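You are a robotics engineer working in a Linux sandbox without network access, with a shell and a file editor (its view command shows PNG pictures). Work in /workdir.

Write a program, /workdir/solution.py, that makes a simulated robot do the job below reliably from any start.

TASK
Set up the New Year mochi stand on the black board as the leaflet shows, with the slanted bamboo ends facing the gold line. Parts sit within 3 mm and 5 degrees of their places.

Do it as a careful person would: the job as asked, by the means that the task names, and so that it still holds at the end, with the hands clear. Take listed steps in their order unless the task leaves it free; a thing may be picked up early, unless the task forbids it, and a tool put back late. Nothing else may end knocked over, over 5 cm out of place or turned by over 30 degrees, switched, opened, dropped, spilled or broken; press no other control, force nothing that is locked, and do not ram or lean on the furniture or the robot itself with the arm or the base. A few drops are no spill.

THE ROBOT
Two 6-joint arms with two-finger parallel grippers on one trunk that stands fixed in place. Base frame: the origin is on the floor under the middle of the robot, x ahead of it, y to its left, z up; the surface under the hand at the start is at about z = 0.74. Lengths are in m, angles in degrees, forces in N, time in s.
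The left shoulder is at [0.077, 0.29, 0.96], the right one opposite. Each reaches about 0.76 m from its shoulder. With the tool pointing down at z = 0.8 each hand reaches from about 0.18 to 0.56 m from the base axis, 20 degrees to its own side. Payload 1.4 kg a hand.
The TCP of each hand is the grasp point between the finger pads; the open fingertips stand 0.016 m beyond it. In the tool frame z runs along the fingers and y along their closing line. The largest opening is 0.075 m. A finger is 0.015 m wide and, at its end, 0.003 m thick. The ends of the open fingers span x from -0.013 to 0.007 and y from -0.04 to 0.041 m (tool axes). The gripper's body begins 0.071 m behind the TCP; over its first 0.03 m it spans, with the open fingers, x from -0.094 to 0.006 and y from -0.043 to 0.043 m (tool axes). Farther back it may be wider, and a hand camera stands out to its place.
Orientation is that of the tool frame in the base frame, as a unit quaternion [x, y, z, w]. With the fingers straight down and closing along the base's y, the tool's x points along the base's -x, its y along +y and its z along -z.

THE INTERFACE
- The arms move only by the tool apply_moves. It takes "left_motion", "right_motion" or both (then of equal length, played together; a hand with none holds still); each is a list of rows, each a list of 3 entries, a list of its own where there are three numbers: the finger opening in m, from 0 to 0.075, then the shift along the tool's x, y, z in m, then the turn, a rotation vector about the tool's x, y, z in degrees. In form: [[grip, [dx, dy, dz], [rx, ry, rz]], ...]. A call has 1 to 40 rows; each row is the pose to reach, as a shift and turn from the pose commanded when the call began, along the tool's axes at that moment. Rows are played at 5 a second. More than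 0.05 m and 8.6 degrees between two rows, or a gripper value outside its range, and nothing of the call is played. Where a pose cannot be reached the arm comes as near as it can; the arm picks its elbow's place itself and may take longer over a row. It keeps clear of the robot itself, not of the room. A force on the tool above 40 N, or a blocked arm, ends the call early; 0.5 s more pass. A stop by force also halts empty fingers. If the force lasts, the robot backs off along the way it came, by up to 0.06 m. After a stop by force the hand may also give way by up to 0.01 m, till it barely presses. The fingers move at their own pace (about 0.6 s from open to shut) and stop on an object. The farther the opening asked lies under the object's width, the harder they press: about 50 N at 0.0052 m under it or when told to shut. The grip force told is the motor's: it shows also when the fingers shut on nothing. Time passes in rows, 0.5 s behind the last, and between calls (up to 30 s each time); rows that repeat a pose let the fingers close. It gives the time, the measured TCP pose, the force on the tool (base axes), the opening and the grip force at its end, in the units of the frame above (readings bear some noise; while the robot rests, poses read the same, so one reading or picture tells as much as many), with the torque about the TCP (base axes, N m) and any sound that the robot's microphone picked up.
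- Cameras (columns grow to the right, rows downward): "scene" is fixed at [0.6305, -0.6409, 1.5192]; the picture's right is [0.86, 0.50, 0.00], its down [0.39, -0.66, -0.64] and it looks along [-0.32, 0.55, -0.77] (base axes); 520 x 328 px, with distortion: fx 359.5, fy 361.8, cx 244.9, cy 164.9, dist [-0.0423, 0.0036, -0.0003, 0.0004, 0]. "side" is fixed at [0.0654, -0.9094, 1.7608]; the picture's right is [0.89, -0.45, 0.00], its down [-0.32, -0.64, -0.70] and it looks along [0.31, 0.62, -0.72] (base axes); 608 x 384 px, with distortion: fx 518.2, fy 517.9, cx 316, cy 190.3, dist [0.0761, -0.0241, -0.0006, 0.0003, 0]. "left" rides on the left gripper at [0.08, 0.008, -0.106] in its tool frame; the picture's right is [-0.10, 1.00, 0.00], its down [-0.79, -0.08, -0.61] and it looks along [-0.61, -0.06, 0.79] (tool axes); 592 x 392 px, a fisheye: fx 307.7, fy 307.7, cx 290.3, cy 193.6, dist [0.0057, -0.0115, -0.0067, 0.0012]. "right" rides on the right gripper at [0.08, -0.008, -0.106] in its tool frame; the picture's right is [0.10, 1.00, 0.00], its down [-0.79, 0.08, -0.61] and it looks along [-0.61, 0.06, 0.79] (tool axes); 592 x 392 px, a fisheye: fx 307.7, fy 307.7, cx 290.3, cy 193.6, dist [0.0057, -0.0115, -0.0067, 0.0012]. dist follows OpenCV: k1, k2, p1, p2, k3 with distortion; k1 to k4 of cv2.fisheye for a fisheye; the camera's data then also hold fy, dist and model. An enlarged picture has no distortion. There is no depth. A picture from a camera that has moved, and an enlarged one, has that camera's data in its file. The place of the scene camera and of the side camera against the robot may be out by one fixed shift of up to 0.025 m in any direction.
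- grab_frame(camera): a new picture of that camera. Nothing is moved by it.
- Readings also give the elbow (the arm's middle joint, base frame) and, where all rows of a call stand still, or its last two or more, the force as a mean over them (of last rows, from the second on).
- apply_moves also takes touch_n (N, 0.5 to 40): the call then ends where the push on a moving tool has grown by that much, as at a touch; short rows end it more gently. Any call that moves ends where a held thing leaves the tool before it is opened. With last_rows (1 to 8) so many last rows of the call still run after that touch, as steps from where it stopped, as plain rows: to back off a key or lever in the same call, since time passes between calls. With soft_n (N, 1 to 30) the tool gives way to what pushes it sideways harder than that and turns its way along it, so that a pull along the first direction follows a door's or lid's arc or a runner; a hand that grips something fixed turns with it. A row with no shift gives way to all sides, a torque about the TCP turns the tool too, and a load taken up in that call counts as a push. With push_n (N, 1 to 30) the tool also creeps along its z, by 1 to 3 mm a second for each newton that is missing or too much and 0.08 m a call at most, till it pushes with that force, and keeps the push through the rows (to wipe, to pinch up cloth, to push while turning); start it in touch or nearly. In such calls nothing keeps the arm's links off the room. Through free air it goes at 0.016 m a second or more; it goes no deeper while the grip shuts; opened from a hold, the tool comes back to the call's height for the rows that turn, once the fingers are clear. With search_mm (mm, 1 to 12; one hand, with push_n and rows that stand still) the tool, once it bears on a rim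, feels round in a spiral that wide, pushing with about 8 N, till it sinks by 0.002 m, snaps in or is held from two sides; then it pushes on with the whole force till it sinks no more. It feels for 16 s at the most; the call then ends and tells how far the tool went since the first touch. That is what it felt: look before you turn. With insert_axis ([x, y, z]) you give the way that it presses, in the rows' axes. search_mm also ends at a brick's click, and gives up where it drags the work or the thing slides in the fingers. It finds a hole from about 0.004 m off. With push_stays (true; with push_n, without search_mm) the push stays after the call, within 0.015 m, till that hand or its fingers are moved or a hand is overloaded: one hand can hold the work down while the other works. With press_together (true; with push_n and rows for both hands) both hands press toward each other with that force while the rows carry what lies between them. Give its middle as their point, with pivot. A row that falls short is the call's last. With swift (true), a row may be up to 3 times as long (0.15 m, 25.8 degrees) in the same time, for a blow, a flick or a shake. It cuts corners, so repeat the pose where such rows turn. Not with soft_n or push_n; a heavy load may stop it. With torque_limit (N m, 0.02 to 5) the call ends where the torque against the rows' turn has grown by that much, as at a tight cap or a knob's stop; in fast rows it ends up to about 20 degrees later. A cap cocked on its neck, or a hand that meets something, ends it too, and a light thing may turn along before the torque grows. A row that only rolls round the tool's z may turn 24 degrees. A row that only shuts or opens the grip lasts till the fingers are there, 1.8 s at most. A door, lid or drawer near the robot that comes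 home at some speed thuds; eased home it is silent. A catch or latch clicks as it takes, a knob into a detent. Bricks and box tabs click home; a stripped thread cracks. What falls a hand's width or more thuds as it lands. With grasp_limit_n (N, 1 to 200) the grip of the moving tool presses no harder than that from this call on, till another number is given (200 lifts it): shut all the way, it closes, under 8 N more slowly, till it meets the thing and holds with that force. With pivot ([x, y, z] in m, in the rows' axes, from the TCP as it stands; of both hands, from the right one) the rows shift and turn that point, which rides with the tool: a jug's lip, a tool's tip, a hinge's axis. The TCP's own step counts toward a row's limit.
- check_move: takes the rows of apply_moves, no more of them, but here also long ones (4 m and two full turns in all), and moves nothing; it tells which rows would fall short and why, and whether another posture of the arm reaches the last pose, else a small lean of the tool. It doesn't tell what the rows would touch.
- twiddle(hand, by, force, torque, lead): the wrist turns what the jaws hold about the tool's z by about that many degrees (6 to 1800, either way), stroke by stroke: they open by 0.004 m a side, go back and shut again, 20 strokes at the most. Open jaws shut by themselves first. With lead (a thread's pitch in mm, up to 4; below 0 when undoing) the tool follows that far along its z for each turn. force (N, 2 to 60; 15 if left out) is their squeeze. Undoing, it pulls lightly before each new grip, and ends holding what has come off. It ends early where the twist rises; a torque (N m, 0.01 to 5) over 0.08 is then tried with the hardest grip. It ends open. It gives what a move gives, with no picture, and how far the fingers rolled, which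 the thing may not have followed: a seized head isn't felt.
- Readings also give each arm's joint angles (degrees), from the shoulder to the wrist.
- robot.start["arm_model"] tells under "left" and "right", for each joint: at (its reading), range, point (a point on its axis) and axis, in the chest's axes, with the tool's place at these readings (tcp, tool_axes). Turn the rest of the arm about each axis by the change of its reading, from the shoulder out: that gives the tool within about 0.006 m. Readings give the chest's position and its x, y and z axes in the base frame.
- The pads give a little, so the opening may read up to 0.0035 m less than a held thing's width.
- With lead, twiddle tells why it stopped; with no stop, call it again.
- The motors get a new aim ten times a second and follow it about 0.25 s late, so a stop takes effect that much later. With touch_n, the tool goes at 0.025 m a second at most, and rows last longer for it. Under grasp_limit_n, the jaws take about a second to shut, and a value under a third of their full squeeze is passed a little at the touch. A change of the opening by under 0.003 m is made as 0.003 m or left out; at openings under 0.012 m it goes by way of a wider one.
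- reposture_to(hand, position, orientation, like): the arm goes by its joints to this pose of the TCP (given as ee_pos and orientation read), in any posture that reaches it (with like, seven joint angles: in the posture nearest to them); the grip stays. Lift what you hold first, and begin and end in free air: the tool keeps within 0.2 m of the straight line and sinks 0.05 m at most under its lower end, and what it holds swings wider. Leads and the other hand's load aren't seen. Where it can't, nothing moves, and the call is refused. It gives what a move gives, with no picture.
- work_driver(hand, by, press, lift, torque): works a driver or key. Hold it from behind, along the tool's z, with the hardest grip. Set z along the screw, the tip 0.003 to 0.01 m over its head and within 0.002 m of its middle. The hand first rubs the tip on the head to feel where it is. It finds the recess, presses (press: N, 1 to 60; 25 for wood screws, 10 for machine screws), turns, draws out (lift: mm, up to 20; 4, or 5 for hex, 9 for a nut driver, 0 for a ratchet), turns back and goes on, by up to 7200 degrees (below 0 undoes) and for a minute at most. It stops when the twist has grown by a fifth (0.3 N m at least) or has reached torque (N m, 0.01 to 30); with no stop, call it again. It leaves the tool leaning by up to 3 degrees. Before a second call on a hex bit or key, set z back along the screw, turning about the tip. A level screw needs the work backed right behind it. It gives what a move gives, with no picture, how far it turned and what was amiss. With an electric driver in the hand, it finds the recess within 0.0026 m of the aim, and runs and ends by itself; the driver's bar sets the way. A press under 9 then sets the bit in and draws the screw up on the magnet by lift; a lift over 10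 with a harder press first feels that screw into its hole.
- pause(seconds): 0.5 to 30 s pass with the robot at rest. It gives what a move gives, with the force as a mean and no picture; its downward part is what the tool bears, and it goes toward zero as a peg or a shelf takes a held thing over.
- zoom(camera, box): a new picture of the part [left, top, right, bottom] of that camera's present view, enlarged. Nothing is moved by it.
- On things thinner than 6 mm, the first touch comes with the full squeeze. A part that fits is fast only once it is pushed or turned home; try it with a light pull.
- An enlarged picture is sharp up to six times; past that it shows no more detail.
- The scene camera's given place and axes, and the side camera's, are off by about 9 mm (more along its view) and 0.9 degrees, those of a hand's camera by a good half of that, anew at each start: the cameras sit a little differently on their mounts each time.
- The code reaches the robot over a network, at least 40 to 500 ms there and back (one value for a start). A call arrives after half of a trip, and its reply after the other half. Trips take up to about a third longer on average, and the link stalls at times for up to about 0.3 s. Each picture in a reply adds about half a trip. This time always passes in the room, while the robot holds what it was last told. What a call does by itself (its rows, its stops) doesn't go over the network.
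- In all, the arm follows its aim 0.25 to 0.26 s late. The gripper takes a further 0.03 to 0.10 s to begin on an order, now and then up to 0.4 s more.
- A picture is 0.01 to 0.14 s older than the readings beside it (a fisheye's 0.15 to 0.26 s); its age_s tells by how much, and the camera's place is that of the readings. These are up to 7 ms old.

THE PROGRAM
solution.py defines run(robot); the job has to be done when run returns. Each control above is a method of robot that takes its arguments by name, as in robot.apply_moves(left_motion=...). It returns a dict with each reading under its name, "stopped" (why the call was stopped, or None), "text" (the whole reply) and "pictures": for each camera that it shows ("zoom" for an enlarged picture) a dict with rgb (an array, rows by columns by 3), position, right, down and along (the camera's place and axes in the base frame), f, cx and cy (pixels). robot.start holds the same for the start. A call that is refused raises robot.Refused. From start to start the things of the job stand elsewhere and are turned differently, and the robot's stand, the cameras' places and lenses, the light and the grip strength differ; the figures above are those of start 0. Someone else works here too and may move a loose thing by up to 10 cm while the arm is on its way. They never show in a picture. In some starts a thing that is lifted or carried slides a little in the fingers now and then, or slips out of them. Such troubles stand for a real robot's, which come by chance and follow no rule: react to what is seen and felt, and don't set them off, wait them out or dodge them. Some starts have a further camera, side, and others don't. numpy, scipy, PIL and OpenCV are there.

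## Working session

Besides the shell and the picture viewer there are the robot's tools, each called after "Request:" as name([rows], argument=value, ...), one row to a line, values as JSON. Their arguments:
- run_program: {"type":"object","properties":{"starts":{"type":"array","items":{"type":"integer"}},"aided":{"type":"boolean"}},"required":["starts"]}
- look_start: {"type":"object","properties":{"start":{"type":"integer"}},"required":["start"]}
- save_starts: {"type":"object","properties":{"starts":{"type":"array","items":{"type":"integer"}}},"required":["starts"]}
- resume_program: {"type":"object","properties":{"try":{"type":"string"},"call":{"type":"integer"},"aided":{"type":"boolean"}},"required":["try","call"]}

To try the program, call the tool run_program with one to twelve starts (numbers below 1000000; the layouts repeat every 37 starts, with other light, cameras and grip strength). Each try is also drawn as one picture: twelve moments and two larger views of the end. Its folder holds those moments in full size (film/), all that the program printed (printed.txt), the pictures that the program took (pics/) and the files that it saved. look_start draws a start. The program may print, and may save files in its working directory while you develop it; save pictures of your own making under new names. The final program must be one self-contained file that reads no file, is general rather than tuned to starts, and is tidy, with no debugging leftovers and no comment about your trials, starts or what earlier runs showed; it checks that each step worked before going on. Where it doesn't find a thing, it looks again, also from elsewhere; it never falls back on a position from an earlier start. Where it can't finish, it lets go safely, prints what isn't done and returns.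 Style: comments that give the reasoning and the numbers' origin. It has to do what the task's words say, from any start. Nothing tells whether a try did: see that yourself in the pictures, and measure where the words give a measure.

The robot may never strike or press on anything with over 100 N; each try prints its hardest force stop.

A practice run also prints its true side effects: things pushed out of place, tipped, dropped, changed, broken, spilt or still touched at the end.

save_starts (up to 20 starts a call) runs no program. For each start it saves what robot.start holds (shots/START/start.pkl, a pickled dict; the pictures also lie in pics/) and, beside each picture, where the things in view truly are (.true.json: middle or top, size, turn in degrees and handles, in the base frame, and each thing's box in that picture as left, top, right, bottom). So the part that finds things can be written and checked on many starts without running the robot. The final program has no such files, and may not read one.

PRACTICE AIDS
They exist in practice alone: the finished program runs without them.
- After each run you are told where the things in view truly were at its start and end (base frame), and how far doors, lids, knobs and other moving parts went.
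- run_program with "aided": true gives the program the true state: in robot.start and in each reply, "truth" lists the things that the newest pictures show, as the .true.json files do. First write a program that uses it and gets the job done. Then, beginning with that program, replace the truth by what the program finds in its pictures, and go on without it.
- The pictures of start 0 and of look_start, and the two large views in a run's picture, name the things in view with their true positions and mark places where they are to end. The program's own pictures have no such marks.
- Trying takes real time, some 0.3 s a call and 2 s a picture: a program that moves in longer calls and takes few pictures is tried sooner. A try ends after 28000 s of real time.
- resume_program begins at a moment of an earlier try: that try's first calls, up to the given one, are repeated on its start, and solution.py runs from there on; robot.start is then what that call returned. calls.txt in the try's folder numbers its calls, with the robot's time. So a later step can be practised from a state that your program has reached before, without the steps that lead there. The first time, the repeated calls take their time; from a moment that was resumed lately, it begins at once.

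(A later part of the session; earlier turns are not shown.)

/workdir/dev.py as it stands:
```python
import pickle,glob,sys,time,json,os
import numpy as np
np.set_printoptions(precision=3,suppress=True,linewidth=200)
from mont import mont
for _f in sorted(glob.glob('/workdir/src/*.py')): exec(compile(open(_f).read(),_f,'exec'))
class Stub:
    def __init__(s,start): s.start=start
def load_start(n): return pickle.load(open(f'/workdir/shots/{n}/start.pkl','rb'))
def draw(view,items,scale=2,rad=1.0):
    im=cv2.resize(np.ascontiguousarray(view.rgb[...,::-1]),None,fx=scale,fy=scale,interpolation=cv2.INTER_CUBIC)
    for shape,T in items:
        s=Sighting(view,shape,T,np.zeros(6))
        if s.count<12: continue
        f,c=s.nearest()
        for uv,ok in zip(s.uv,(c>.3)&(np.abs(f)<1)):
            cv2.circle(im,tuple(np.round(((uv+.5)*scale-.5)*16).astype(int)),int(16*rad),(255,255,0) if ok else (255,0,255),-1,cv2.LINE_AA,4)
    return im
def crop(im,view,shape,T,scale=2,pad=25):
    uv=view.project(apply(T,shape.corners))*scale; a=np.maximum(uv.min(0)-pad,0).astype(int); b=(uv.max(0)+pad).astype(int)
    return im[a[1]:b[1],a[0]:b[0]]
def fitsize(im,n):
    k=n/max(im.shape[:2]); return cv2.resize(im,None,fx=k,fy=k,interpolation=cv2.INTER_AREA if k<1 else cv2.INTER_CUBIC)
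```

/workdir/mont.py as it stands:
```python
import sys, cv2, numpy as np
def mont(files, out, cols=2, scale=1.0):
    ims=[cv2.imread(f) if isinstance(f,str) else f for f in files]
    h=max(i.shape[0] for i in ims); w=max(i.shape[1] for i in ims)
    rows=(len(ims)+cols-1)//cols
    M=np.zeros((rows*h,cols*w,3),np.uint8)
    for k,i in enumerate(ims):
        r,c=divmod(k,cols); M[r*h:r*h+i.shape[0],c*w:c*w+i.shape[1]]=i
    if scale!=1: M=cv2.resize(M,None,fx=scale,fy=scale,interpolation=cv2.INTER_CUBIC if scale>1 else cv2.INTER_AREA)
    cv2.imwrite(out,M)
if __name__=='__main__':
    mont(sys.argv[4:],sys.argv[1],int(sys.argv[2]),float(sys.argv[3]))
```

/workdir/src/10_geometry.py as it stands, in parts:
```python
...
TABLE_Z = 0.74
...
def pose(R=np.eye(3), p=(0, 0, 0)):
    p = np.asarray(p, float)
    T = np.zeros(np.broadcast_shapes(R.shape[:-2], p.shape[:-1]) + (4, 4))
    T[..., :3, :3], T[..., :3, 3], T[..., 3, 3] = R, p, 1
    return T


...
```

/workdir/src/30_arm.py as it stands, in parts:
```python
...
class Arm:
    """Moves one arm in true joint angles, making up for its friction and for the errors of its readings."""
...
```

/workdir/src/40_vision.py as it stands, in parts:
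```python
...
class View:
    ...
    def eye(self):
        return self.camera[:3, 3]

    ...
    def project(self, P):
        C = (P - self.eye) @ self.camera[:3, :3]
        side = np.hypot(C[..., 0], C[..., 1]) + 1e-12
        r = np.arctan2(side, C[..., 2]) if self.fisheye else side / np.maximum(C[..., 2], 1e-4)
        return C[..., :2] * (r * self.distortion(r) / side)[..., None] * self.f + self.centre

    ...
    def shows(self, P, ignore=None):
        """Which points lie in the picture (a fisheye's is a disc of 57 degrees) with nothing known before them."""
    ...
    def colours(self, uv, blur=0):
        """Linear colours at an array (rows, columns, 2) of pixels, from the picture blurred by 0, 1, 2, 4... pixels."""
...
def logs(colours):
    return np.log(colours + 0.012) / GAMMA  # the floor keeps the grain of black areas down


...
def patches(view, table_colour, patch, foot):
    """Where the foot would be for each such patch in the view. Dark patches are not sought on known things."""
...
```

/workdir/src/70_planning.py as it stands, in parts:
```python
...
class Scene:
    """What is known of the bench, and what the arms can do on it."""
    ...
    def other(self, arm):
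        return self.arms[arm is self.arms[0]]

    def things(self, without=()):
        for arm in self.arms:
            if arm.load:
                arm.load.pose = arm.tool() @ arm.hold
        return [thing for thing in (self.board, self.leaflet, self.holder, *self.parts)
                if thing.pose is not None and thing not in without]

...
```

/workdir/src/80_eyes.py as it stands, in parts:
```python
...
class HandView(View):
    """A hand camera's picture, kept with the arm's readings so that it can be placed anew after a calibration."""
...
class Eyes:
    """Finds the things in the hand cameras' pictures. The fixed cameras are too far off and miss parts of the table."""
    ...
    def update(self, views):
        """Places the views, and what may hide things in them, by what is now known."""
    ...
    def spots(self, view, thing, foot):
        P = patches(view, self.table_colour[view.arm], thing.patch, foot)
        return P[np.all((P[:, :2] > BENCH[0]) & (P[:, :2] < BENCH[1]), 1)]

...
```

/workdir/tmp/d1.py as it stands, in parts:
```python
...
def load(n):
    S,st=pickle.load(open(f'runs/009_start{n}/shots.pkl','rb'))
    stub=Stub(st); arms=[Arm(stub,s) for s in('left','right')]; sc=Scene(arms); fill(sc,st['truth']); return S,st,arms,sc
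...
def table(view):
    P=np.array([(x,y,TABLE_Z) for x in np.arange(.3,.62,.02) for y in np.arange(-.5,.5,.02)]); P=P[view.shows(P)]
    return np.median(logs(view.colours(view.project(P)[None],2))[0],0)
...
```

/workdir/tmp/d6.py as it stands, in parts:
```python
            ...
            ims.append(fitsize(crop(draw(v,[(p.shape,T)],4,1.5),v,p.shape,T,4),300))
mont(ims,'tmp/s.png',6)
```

```bash
cd /workdir; for n in 0 9 19; do echo == $n; grep -v '^  File\|^    \|^Trace' runs/010_start$n/log.txt; done; grep -A22 "grasp_limit_n=4" runs/010_start9/calls_text.txt | head -30
```

```text
== 0
calibrated True [3, 4] 2 @20 t35
  find dish 8 q0.96 n443 (0.383 0.134 84) est-truth 0.4 0.3 z-0.1 yaw -0.3 lean 0.1/0
  find large mochi 8 q1.00 n82 (0.348 -0.282 -0) est-truth 1.9 -0.5 z-1.4 yaw 0.0 lean 0.0/0
  find small mochi 8 q1.00 n60 (0.454 -0.319 -1) est-truth 2.1 1.0 z-0.4 yaw 0.0 lean 0.0/0
  find orange 8 q0.99 n144 (0.331 -0.056 179) est-truth -0.3 -0.1 z-0.2 yaw -0.3 lean 0.2/0
  find fan 8 q0.87 n318 (0.549 -0.343 -34) est-truth 0.3 0.5 z-0.8 yaw -1.2 lean 0.6/1
  find posy 8 q0.74 n533 (0.327 0.302 -42) est-truth -0.1 1.2 z-0.2 yaw 0.6 lean 0.3/0
  find posy 8 q0.74 n546 (0.349 -0.435 -36) est-truth 0.4 0.7 z-0.3 yaw 0.0 lean 0.2/0
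  find pedestal 8 q0.95 n346 (0.493 0.237 8) est-truth 0.4 -0.1 z0.5 yaw -0.5 lean 0.1/0
PLAN pedestal @20 t35 left cost 0.4 30/63 > 29/33 goal [0.0, 0.0, 0.0] 
  find pedestal 1 none
  measure pedestal @24 t64 q0.81 n286 [1.7 1.0 0.7 | -0.2 0.1 0.1] est-truth 2.1 1.0 z1.3 yaw -0.4 lean 0.1/0
  approach @25 t70 [-0.1 -1.4 0.5 | -0.0 0.2 -0.3]
  grip @27 t72 0.0 -> 55.5 mm 22.9 N
  board True q0.99 n488 seen [2.4 -0.1 2.4 | -0.1 -0.0 0.0] drift [-0.1 -0.0 -0.0 | -0.0 0.0 -0.0]
  measure pedestal @31 t78 q0.91 n212 [0.8 0.3 0.5 | 0.1 -0.7 0.2] est-truth 0.7 0.3 z-0.0 yaw 0.1 lean 0.2/0
  approach @32 t81 [-5.2 2.0 -4.2 | 0.9 0.7 -0.0]
  nudge [1.8 -0.6 -2.7 | 0.1 -0.8 0.1]
  nudge [0.2 0.0 -3.3 | 0.7 -0.3 -1.8]
  nudge [-0.1 -0.3 -4.1 | 0.6 -0.2 -1.7]
  seated False [1.1 0.1 6.6 | 0.2 -0.4 -0.2] force [-0.4, -1.7, 7.1]
  grip @37 t89 70.0 -> 70.5 mm 0.2 N
  board True q1.00 n422 seen [-0.8 0.7 -2.0 | 0.1 0.2 0.0] drift [0.2 -0.2 0.2 | -0.0 0.0 -0.0]
  measure pedestal @40 t92 q0.80 n286 [0.5 0.3 -0.1 | 0.1 0.1 0.0] est-truth 0.5 0.3 z-0.1 yaw 0.0 lean 0.1/0
PLAN dish @40 t92 right cost 0.2 19/37 > 19/56 goal [0.0, 0.0, 40.0] 
  find dish 1 q0.87 n421 (0.386 0.133 84) est-truth 2.5 0.6 z1.9 yaw -0.5 lean 0.5/0
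  measure dish @44 t107 q0.92 n421 [-0.3 -0.2 0.3 | 0.0 0.0 0.0] est-truth 2.2 0.3 z2.2 yaw -0.5 lean 0.5/0
  approach @45 t111 [0.4 0.1 0.8 | -0.1 -0.1 0.3]
  grip @47 t113 0.0 -> 3.2 mm 50.5 N
  board True q0.99 n204 seen [0.3 0.8 0.7 | 0.0 -0.1 0.1] drift [0.0 -0.1 0.0 | -0.0 0.1 -0.0]
  measure dish @51 t120 q0.91 n386 [-1.2 -0.9 -0.3 | 0.8 -0.9 -0.9] est-truth 0.5 0.3 z1.2 yaw -0.2 lean 0.6/0
  approach @52 t123 [-1.2 -0.7 0.1 | 0.1 0.2 -0.1]
  nudge [-1.5 0.2 -1.2 | 0.1 -0.0 0.2]
  nudge [-0.6 0.3 -1.4 | -0.1 -0.1 1.0]
  seated True [0.8 0.8 0.9 | 0.0 -0.1 0.0] force [0.4, 0.1, 5.6]
  grip @56 t131 17.5 -> 17.3 mm 0.1 N
  board True q1.00 n197 seen [0.6 -0.1 -0.1 | 0.1 -0.1 -0.1] drift [-0.6 0.0 0.1 | -0.1 0.2 0.1]
  measure dish @59 t133 q0.89 n418 [0.6 0.5 0.6 | 0.1 -0.0 -0.0] est-truth -0.4 -0.5 z0.4 yaw -0.0 lean 0.1/0
PLAN large mochi @59 t133 right cost 1.6 19/37 > 19/52 goal [0.0, 0.0, 52.0] 
  find large mochi 1 none
  measure large mochi @61 t138 q0.01 n79 NONE
TROUBLE @61 t138 the large mochi isn't where it was
<run_path>.Trouble: the large mochi isn't where it was

END @61 t138 cpu 27
== 9
calibrated True [4, 4] 2 @20 t32
  find dish 8 q0.88 n433 (0.506 0.293 46) est-truth 0.1 1.0 z0.2 yaw -0.6 lean 0.1/0
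  find large mochi 8 q1.00 n83 (0.322 0.047 2) est-truth 1.0 -1.4 z-1.5 yaw 0.0 lean 0.0/0
  find small mochi 8 q1.00 n56 (0.413 -0.325 5) est-truth 2.1 1.4 z-1.3 yaw 0.0 lean 0.0/0
  find orange 8 q0.97 n128 (0.448 -0.403 30) est-truth -0.4 2.1 z-0.6 yaw -2.1 lean 0.0/0
  find fan 8 q0.88 n316 (0.531 -0.237 -10) est-truth 1.6 -0.3 z-1.4 yaw -0.1 lean 0.4/1
  find posy 8 q0.91 n73 (0.315 0.130 118) est-truth -0.1 -0.5 z-0.0 yaw 102.9 lean 0.4/0
  find posy 8 q0.80 n148 (0.308 -0.425 145) est-truth -0.1 -0.7 z-0.1 yaw 4.5 lean 0.1/0
  find pedestal 8 q0.93 n346 (0.336 0.333 -8) est-truth -0.5 0.9 z0.6 yaw 0.3 lean 0.1/0
PLAN pedestal @20 t32 left cost 0.2 20/40 > 19/42 goal [0.0, 0.0, 0.0] 
  find pedestal 1 none
  measure pedestal @24 t61 q0.86 n286 [0.3 1.2 0.8 | 0.4 -0.0 0.0] est-truth -0.2 1.9 z1.4 yaw 0.4 lean 0.4/0
  approach @25 t68 [-1.6 -0.3 -0.8 | -0.1 0.3 -0.4]
  grip @27 t70 0.0 -> 55.4 mm 21.8 N
  board True q0.98 n423 seen [-1.6 0.2 -0.8 | 0.1 0.0 0.0] drift [0.2 0.0 -0.1 | -0.0 0.0 -0.0]
  measure pedestal @31 t76 q0.84 n236 [0.3 0.2 1.0 | 0.1 0.7 -0.4] est-truth 0.7 0.2 z0.1 yaw 0.2 lean 0.7/1
  board True q0.98 n440 seen [0.7 1.2 -0.1 | 0.0 0.1 0.1] drift [-0.3 -0.4 -0.1 | 0.0 -0.0 -0.0]
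  measure pedestal @34 t78 q0.88 n236 [-0.0 -0.0 -0.1 | -0.1 0.1 0.1] est-truth 0.2 -0.1 z0.4 yaw -0.1 lean 0.9/1
  board True q0.99 n398 seen [1.1 -0.1 2.3 | -0.2 -0.2 0.1] drift [-0.8 -0.3 -1.2 | 0.1 0.0 -0.0]
  measure pedestal @37 t80 q0.86 n236 [-0.1 0.0 0.1 | -0.1 0.1 0.0] est-truth -0.3 0.9 z-2.8 yaw -0.1 lean 0.4/1
  approach @38 t84 [0.1 1.9 -3.0 | 0.3 0.2 0.1]
  nudge [-0.3 0.8 -3.6 | 0.0 0.3 0.1]
  nudge [-0.1 -0.3 -4.1 | -0.5 0.4 0.7]
  nudge [-0.6 -0.6 -5.6 | -0.6 0.6 0.2]
  seated True [-0.4 0.6 -1.2 | -0.0 0.2 0.1] force [-0.4, 1.3, 3.3]
  grip @43 t92 70.0 -> 69.4 mm 0.0 N
  board True q0.99 n389 seen [-0.4 0.9 -2.4 | 0.1 0.2 0.1] drift [-0.1 -0.5 0.7 | 0.0 -0.1 -0.1]
  measure pedestal @46 t95 q0.90 n286 [0.1 0.6 -0.2 | 0.1 -0.1 0.0] est-truth 0.1 0.6 z-0.2 yaw 0.0 lean 0.1/0
PLAN dish @46 t95 left cost 0.2 20/67 > 19/43 goal [0.0, 0.0, 40.0] 
  find dish 1 q0.94 n412 (0.506 0.295 46) est-truth 1.1 1.4 z0.5 yaw -0.5 lean 0.2/0
  measure dish @49 t100 q0.94 n412 [0.2 0.1 0.2 | -0.1 -0.1 0.1] est-truth 1.4 1.4 z0.7 yaw -0.5 lean 0.1/0
  approach @50 t104 [-2.0 1.9 -1.1 | -0.2 0.4 0.1]
  nudge [1.4 0.3 -0.8 | -0.6 -0.4 -0.1]
  grip @53 t107 0.0 -> 2.6 mm 55.3 N
  board False q0.91 n87 seen [-1.1 -0.4 -0.4 | -0.0 -0.0 -0.3] drift [0.0 0.0 0.0 | 0.0 0.0 0.0]
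  measure dish @57 t112 q0.94 n366 [-0.0 -0.0 -0.3 | 0.0 0.3 -0.2] est-truth -0.5 -0.7 z1.3 yaw 0.2 lean 1.0/1
  board False q0.91 n98 seen [-0.2 1.1 -1.1 | -0.0 0.0 0.0] drift [0.0 0.0 0.0 | 0.0 0.0 0.0]
  measure dish @60 t114 q0.93 n366 [0.0 -0.0 -0.0 | -0.0 0.0 0.0] est-truth 0.3 0.6 z-0.1 yaw -0.1 lean 0.9/1
  approach @61 t117 [-0.6 2.2 -5.8 | 0.8 0.2 0.2]
  nudge [0.3 2.0 -4.1 | 0.3 0.1 0.2]
  nudge [-0.1 1.3 -2.8 | 0.1 0.1 0.1]
  nudge [-0.6 -0.3 -2.0 | -0.3 0.2 -0.5]
  seated True [-0.3 0.5 0.0 | -0.0 0.2 -0.1] force [0.3, 1.9, 4.6]
  grip @66 t126 17.5 -> 17.3 mm 0.1 N
  board True q0.93 n157 seen [0.7 0.6 -0.9 | 0.2 -0.2 0.1] drift [-0.7 -0.6 0.9 | -0.2 0.2 -0.1]
  measure dish @69 t128 q0.98 n412 [0.2 1.3 0.9 | -0.1 0.2 -0.1] est-truth 1.3 0.3 z0.7 yaw -0.1 lean 0.3/0
PLAN large mochi @69 t128 right cost 1.8 29/61 > 29/62 goal [0.0, 0.0, 52.0] 
  find large mochi 1 none
  measure large mochi @73 t143 q0.88 n81 [-0.0 4.0 2.9 | -0.2 -0.3 0.0] est-truth 1.0 2.6 z1.4 yaw 0.0 lean 0.4/0
  approach @74 t147 [1.3 -2.6 -1.5 | -0.3 0.1 -0.1]
  nudge [-0.6 0.7 0.1 | 0.6 0.7 0.4]
  grip @77 t151 0.0 -> 51.5 mm 1.7 N
  board True q1.00 n270 seen [-0.0 0.3 -0.6 | -0.2 0.3 -0.1] drift [0.0 -0.2 -0.0 | 0.0 -0.1 0.0]
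  measure large mochi @81 t158 q0.64 n41 [1.0 1.7 -0.8 | -2.6 -2.8 0.1] est-truth 2.1 1.8 z0.0 yaw 0.0 lean 3.8/1
  approach @82 t161 [-1.4 1.1 -0.9 | -0.2 -0.0 0.2]
  nudge [-0.1 -0.6 -0.8 | -0.1 -0.2 -0.7]
  seated True [-1.8 -0.0 0.8 | 0.0 0.1 -0.0] force [-1.1, 1.2, 2.8]
  grip @85 t166 71.0 -> 70.7 mm 0.1 N
  board True q1.00 n282 seen [-0.6 -0.2 0.3 | 0.0 0.1 -0.0] drift [0.2 -0.0 -0.2 | 0.0 -0.1 0.1]
  measure large mochi @88 t168 q0.79 n83 [-2.4 -1.8 1.4 | 0.2 0.6 0.0] est-truth 0.7 0.2 z1.4 yaw 0.0 lean 0.6/0
PLAN small mochi @88 t168 right cost 1.1 20/53 > 19/48 goal [0.0, 0.0, 75.0] 
  find small mochi 1 none
  measure small mochi @91 t173 q1.00 n63 [-1.3 -2.5 1.2 | -0.2 0.3 -0.0] est-truth 0.9 -1.1 z-0.1 yaw 0.0 lean 0.3/0
  approach @92 t178 [1.6 1.7 1.2 | -0.1 -0.2 0.6]
  grip @94 t180 0.0 -> 36.5 mm 3.1 N
TROUBLE @94 t180 the fingers closed to 36 mm on the small mochi
<run_path>.Trouble: the fingers closed to 36 mm on the small mochi

END @94 t180 cpu 30
== 19
calibrated True [4, 4] 2 @20 t42
  find dish 8 q0.91 n447 (0.613 0.372 67) est-truth 0.6 0.4 z-0.0 yaw -0.1 lean 0.1/0
  find large mochi 8 q0.99 n75 (0.326 0.133 2) est-truth 1.2 -2.2 z-1.0 yaw 0.0 lean 0.0/0
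  find small mochi 8 q0.93 n58 (0.337 -0.143 -1) est-truth 0.5 -1.5 z-0.9 yaw 0.0 lean 0.0/0
  find orange 8 q1.00 n156 (0.321 0.039 -171) est-truth -0.3 0.3 z-0.6 yaw -2.3 lean 0.2/0
  find fan 8 q0.91 n318 (0.510 -0.210 -0) est-truth 1.1 1.0 z-1.3 yaw -0.3 lean 0.8/1
  find posy 8 q0.80 n380 (0.406 -0.079 162) est-truth -0.0 -0.0 z0.0 yaw -0.8 lean 0.0/0
  find posy 8 q0.77 n554 (0.368 0.333 0) est-truth 0.1 -0.0 z-0.0 yaw 0.1 lean 0.2/0
  find pedestal 8 q0.96 n346 (0.331 0.238 4) est-truth -0.4 -0.3 z0.0 yaw 0.5 lean 0.1/0
PLAN pedestal @20 t42 left cost 0.2 9/42 > 10/43 goal [0.0, 0.0, 0.0] 
  find pedestal 1 none
  measure pedestal @24 t73 q0.87 n286 [2.3 0.7 0.3 | -0.0 -0.3 0.0] est-truth 1.7 0.5 z0.3 yaw 0.5 lean 0.3/0
  approach @25 t80 [0.7 0.3 -0.0 | 0.1 0.1 -0.0]
  grip @27 t83 0.0 -> 55.4 mm 23.0 N
  board True q0.96 n478 seen [0.7 0.2 0.6 | -0.0 -0.0 0.0] drift [-0.1 -0.1 -0.0 | -0.0 -0.0 -0.0]
  measure pedestal @31 t90 q0.95 n241 [-0.3 0.3 0.2 | 0.3 -0.1 0.2] est-truth 0.6 0.3 z0.2 yaw 0.4 lean 0.3/0
  approach @32 t94 [-0.9 -0.4 -1.0 | 0.2 0.5 -0.2]
  nudge [-0.2 -0.1 -2.2 | 0.2 0.2 -0.9]
  seated True [0.2 0.3 -0.0 | 0.1 0.2 -0.0] force [0.0, -0.3, 6.4]
  grip @35 t101 70.0 -> 70.4 mm 0.0 N
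  board True q0.98 n461 seen [0.1 0.3 -0.5 | 0.0 0.0 -0.0] drift [-0.2 -0.1 0.1 | 0.0 0.0 0.0]
  measure pedestal @38 t104 q0.96 n286 [0.2 0.3 -0.3 | 0.1 -0.0 -0.1] est-truth 0.1 0.3 z-0.3 yaw -0.1 lean 0.1/0
PLAN dish @38 t104 left cost 0.2 29/57 > 29/61 goal [-0.0, 0.0, 40.0] 
  find dish 1 q0.91 n415 (0.612 0.372 67) est-truth 0.2 0.4 z0.4 yaw -0.1 lean 0.1/0
  measure dish @41 t109 q0.92 n414 [0.3 0.2 0.5 | -0.0 -0.1 0.1] est-truth 0.4 0.6 z0.9 yaw 0.0 lean 0.0/0
  approach @42 t115 [-1.5 1.0 -2.3 | -0.0 0.6 0.4]
  grip @44 t118 0.0 -> 2.4 mm 59.2 N
  board True q1.00 n297 seen [0.9 -0.1 0.1 | 0.0 -0.1 0.1] drift [-0.3 -0.1 0.1 | -0.0 0.1 -0.1]
  measure dish @48 t124 q0.85 n355 [-0.1 0.0 0.1 | -0.3 -0.1 0.8] est-truth 0.4 0.2 z0.7 yaw 0.3 lean 0.7/1
  approach @49 t129 [-1.2 0.3 -2.5 | 0.1 0.4 -0.0]
  nudge [-0.3 1.3 -2.6 | 0.5 0.2 -0.3]
  nudge [-1.5 1.0 -4.3 | 0.4 0.3 0.3]
  nudge [-0.7 -0.1 -4.4 | 0.1 0.0 0.6]
  seated False [1.6 -0.6 5.6 | 0.1 -0.5 -0.5] force [-1.8, -1.2, 7.6]
  grip @54 t139 17.5 -> 17.5 mm 0.0 N
  board True q0.99 n291 seen [-0.1 -0.0 0.1 | 0.0 0.0 -0.0] drift [-0.2 -0.0 0.0 | -0.0 0.0 -0.0]
  measure dish @57 t141 q0.86 n417 [0.4 0.4 0.4 | -0.0 -0.0 -0.7] est-truth 0.3 0.4 z0.2 yaw 0.3 lean 0.0/0
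PLAN large mochi @57 t141 left cost 1.6 30/29 > 29/66 goal [0.0, 0.0, 52.0] 
  find large mochi 1 none
  measure large mochi @60 t148 q0.99 n78 [-1.1 3.0 2.8 | 0.1 -0.1 0.0] est-truth 0.0 0.8 z1.8 yaw 0.0 lean 0.1/0
  approach @61 t154 [0.2 -0.7 0.4 | 0.0 0.1 0.0]
  grip @63 t158 0.0 -> 47.7 mm 9.2 N
TROUBLE @63 t158 the fingers closed to 48 mm on the large mochi
<run_path>.Trouble: the fingers closed to 48 mm on the large mochi

END @63 t158 cpu 28
--- 77 apply_moves right_motion=3 rows, last [0.0, 0.0, 0.0, 0.0, 0.0, 0.0, 0.0] grasp_limit_n=4
time_s: 150.9
left_ee_pos: [0.2268, 0.5222, 0.9891]
left_orientation: [-0.411, 0.911, -0.003, 0.014]
left_contact_force: [1.3, 1.9, 1.1]
left_mean force: [1.78, 1.64, 0.57]
left_moment: [0.01, -0.04, -0.02]
left_gripper_width: 0.0173
left_grasp_force: 0.0
left_joint angles: [-53.1, 9.7, 0.0, 91.8, 77.3, 88.8, -4.5]
left_elbow: [0.0991, 0.351, 1.2202]
right_ee_pos: [0.3166, 0.0502, 0.7635]
right_orientation: [-0.563, 0.782, 0.171, 0.206]
right_contact_force: [-2.2, -2.1, 1.3]
right_mean force: [-1.78, -2.79, 1.34]
right_moment: [-0.04, -0.02, -0.02]
right_gripper_width: 0.0515
right_grasp_force: 1.7
right_joint angles: [50.8, 36.6, 0.0, 112.3, 2.4, 77.6, -17.5]
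right_elbow: [0.1721, -0.1629, 1.172]
right joints allow a turn about the tool's z of: [140.0, -100.0]
chest position: [0.0, -0.0001, 0.96]
chest axes: [[1.0, 0.0, 0.0], [0.0, 1.0, 0.0], [0.0, 0.0, 1.0]]
--
--- 94 apply_moves right_motion=3 rows, last [0.0, 0.0, 0.0, 0.0, 0.0, 0.0, 0.0] grasp_limit_n=4
time_s: 179.8
left_ee_pos: [0.2252, 0.5219, 0.9892]
left_orientation: [-0.414, 0.91, -0.003, 0.014]
left_contact_force: [2.0, 0.9, -0.2]
left_mean force: [1.19, 1.45, 0.25]
```

```bash
cd /workdir; cat > tmp/rv.py <<'E'
import sys; sys.path.insert(0,'/workdir/tmp'); sys.path.insert(0,'/workdir')
from dev import *
_SC={}
class Run:
    def __init__(s,name):
        s.V,st=pickle.load(open(f'/workdir/runs/{name}/views.pkl','rb')); s.stub=Stub(st)
        s.arms=[Arm(s.stub,x) for x in('left','right')]; s.sc=Scene(s.arms); s.eyes=Eyes(s.stub,s.sc); s.by={v['n']:v for v in s.V}
        grid=np.mgrid[0.3:0.62:0.02,-0.5:0.5:0.02].reshape(2,-1).T; table=np.c_[grid,np.full(len(grid),TABLE_Z)]
        for a in s.arms:
            own=[s.view(v['n']) for v in s.V[:8] if v['side']==a.side]
            s.eyes.table_colour[a]=np.median(np.vstack([logs(v.colours(v.project(table[v.shows(table)])[None],2))[0] for v in own]),0)
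    def view(s,n):
        d=s.by[n]; a=s.arms[d['side']=='right']; o=s.sc.other(a); sc=s.sc
        a.q,a.aim,a.width,a.errors,a.drift=d['q'],d['q']+d['lag'],d['opening'],d['errors'],d['drift']; o.q,o.aim,o.width,o.errors=d['other']; o.drift=np.eye(4)
        for t,T in zip((sc.board,sc.leaflet,sc.holder,*sc.parts),d['poses']): t.pose=T
        return s.eyes.update([HandView(d['pic'],a)])[0]
    def part(s,name): return [p for p in s.sc.parts if p.name==name][0]
    def img(s,n,names=(),scale=1):
        v=s.view(n); im=draw(v,[(t.shape,t.pose) for t in s.sc.things() if t.name in names],scale,1); cv2.putText(im,str(n),(5,20),0,.6,(0,255,0),2); return im
E
python3 - <<'E'
import sys; sys.path.insert(0,'tmp')
from rv import *
R=Run('010_start9'); print(list(R.by))
mont([R.img(n,['large mochi']) for n in (72,75,80,73,81,88)],'tmp/s.png',3)
for n,name in((72,'large mochi'),(23,'pedestal')):
    v=R.view(n); p=R.part(name); print(R.eyes.spots(v,p,.74),p.pose[:3,3], patches(v,R.eyes.table_colour[v.arm],p.patch._replace(areas=(100,1e5)),.74))
E
```

```text
[5, 7, 9, 11, 14, 16, 18, 20, 23, 24, 26, 30, 31, 33, 34, 36, 37, 45, 46, 48, 49, 51, 56, 57, 59, 60, 68, 69, 72, 73, 75, 80, 81, 87, 88, 90, 91, 93]
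[] [0.321 0.048 0.739] [[0.327 0.077 0.74 ]
 [1.137 2.083 0.74 ]
 [0.659 1.906 0.74 ]]
[[0.346 0.284 0.74 ]] [0.336 0.333 0.741] [[0.371 0.366 0.74 ]
 [0.346 0.284 0.74 ]
 [0.436 0.266 0.74 ]]
```

View /workdir/tmp/s.png

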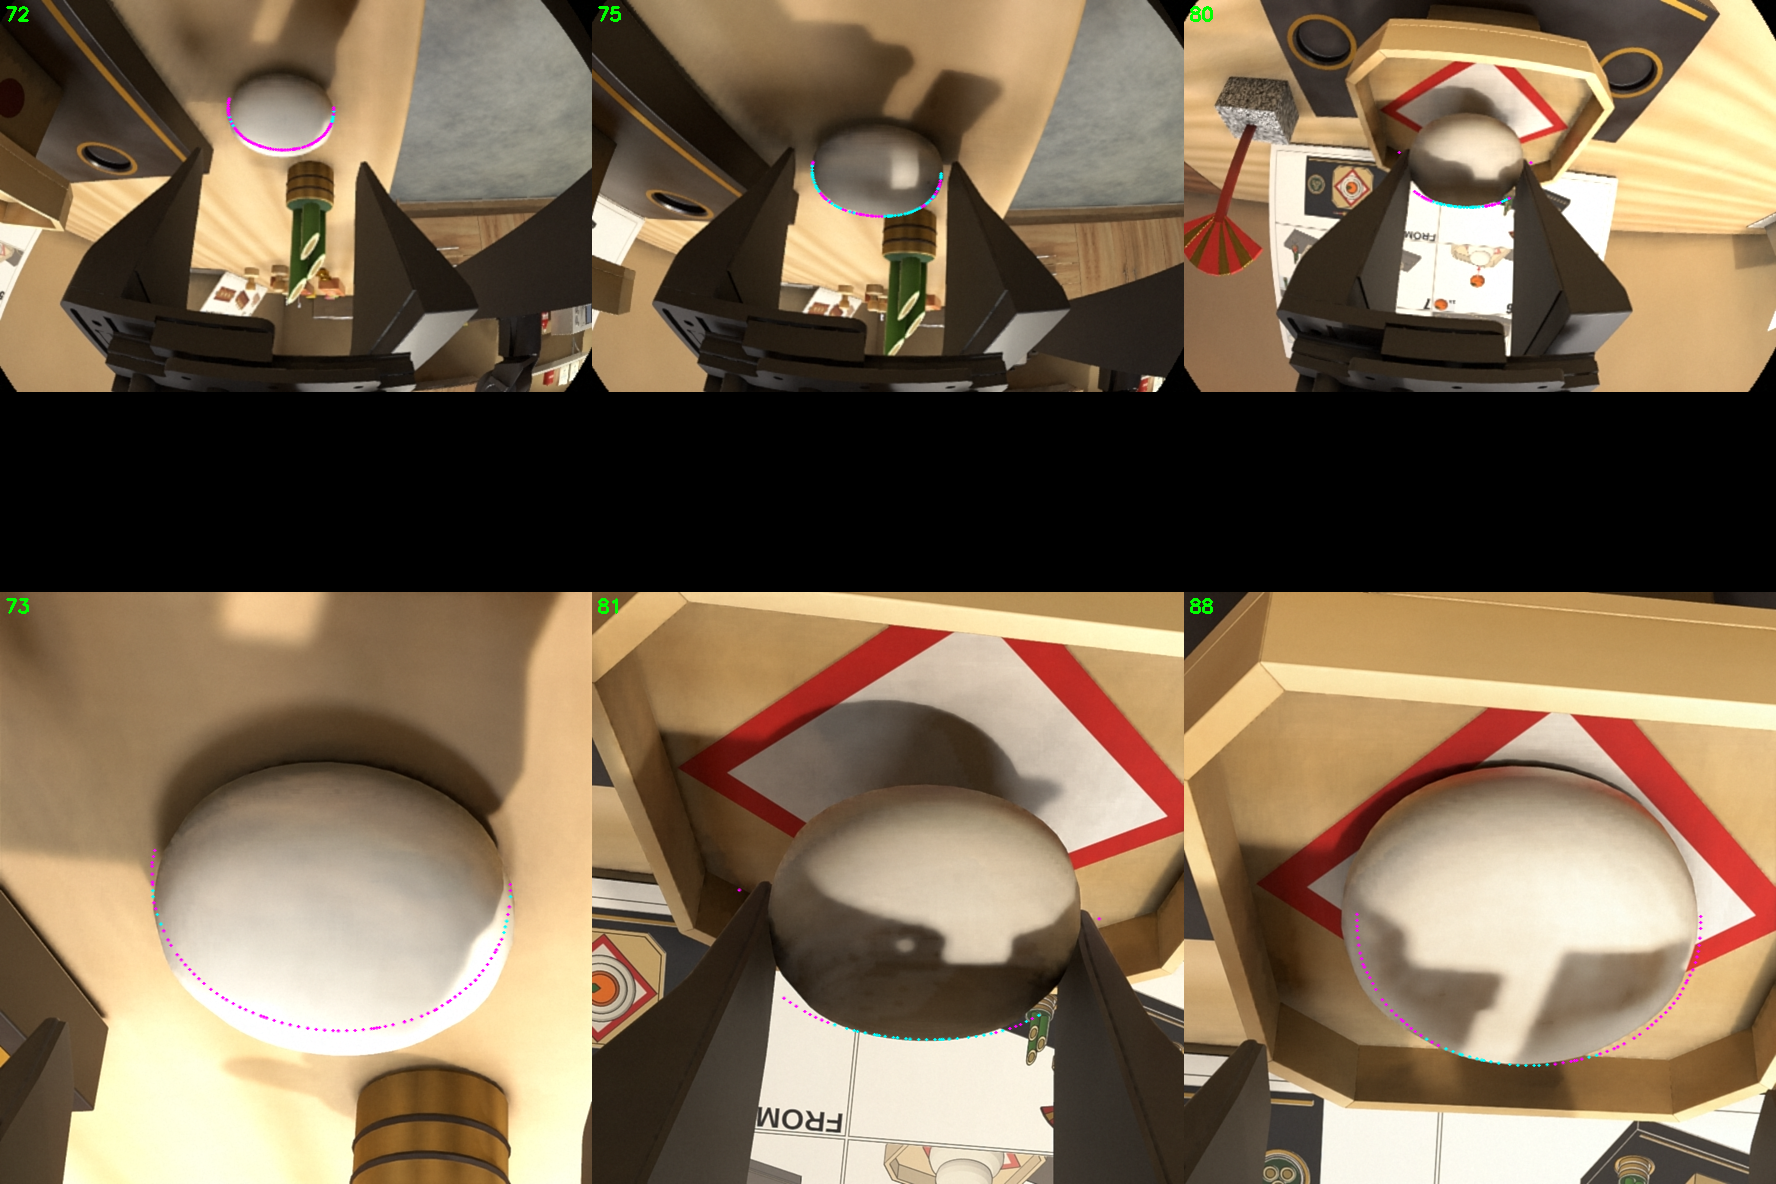

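```bash
cd /workdir; sed -n 55,66p runs/010_start19/calls.txt | cut -c1-200; cat > exp/g1.py <<'E'
def run(robot):
    def g(o,rows=2,**k):
        r=robot.apply_moves(left_motion=[[o,[0,0,0],[0,0,0]]]*rows,**k); return '%.1f/%.1f'%(r['left_gripper_width']*1000,r['left_grasp_force'])
    def z(): robot.zoom(camera='left',box=[200,80,380,260])
    z()
    print('pos',[g(o/1000) for o in (62,58.5,55,55,51.5,51.5)]); z()
    for o in (54,53,52): print('direct',o,g(.071),[g(o/1000) for _ in range(3)])
    for n in (2,3):
        print('limit',n,g(.071),g(0,1,grasp_limit_n=n),[g(0,1) for _ in range(5)]); z()
    print('limit 3, 51',g(.071),[g(.051,1) for _ in range(4)])
    print(g(.071)); z()
E
cp exp/g1.py solution.py
```

```text
55 140.9 s apply_moves
56 141.3 s grab_frame
57 142.1 s zoom
58 148.1 s apply_moves
59 148.5 s grab_frame
60 149.2 s zoom
61 153.8 s apply_moves
62 154.2 s grab_frame
63 157.6 s apply_moves
```

Request:
resume_program(try="010_start19", call=62, aided=true)

```text
start 19: the program ran to its end; ended at 213 s after 43 calls; force stops 0; side effects: none; picture: runs/011_start19/film.png
truly, at the start (base frame, m): wooden pedestal middle [0.327, 0.243, 0.764], turned 4.0 degrees; offering dish middle [0.606, 0.38, 0.753], turned 158.0 degrees; large round mochi middle [0.322, 0.14, 0.751], turned -56.0 degrees; small round mochi middle [0.338, -0.137, 0.749], turned -169.0 degrees; little orange middle [0.32, 0.043, 0.752], turned 102.0 degrees; paper fan middle [0.51, -0.204, 0.827], turned -89.0 degrees; bamboo posy middle [0.362, 0.338, 0.791], turned -89.0 degrees; bamboo posy middle [0.406, -0.073, 0.791], turned 74.0 degrees; lacquer board middle [0.458, 0.105, 0.756], turned -90.0 degrees; stone holder middle [0.512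, -0.204, 0.757], turned -89.0 degrees; mochi stand leaflet middle [0.686, 0.025, 0.873], turned -91.0 degrees
truly, at the end (base frame, m): wooden pedestal middle [0.452, 0.105, 0.786], turned 0.0 degrees; offering dish middle [0.452, 0.105, 0.815], turned 179.0 degrees; large round mochi middle [0.323, 0.139, 0.751], turned -60.0 degrees; small round mochi middle [0.338, -0.137, 0.749], turned -169.0 degrees; little orange middle [0.32, 0.043, 0.752], turned 102.0 degrees; paper fan middle [0.51, -0.204, 0.827], turned -89.0 degrees; bamboo posy middle [0.362, 0.338, 0.791], turned -89.0 degrees; bamboo posy middle [0.406, -0.073, 0.791], turned 74.0 degrees; lacquer board middle [0.458, 0.105, 0.756], turned -90.0 degrees; teacup lid middle [0.32, -0.54, 0.755], turned 90.0 degrees; blue teacup middle [0.29, -0.65, 0.773], turned 90.0 degrees; wooden saucer middle [0.42, -0.63, 0.748], turned 90.0 degrees; mochi stand leaflet middle [0.686, 0.025, 0.873], turned -91.0 degrees; stone holder middle [0.512, -0.204, 0.757], turned -89.0 degrees
pos ['61.5/0.0', '58.5/0.1', '54.7/0.8', '54.7/1.1', '51.1/2.5', '51.1/3.1']
direct 54 71.1/0.0 ['53.1/1.7', '53.1/1.7', '53.1/1.6']
direct 53 71.1/0.0 ['51.9/2.1', '51.9/1.8', '51.9/2.1']
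direct 52 71.0/0.1 ['50.3/3.1', '52.4/1.1', '52.4/1.2']
limit 2 71.4/0.0 49.8/1.9 ['49.8/3.0', '49.8/2.5', '49.8/2.0', '49.8/2.3', '49.8/1.1']
limit 3 70.8/0.0 51.7/8.0 ['49.4/2.1', '49.4/2.5', '49.4/2.8', '49.4/2.5', '49.4/2.7']
limit 3, 51 71.4/0.1 ['50.0/2.2', '50.0/2.1', '50.0/2.2', '50.0/2.0']
71.0/0.0
```

```bash
cd /workdir; ls runs/011_start19/pics | grep png; python3 - <<'E'
import glob
from mont import mont
f=sorted(glob.glob('runs/011_start19/pics/*zoom*.png')); mont([f[0],f[1],f[2]],'tmp/s.png',3)
E
```

```text
081_left.png
082_zoom.png
090_zoom.png
113_zoom.png
122_zoom.png
130_zoom.png
```

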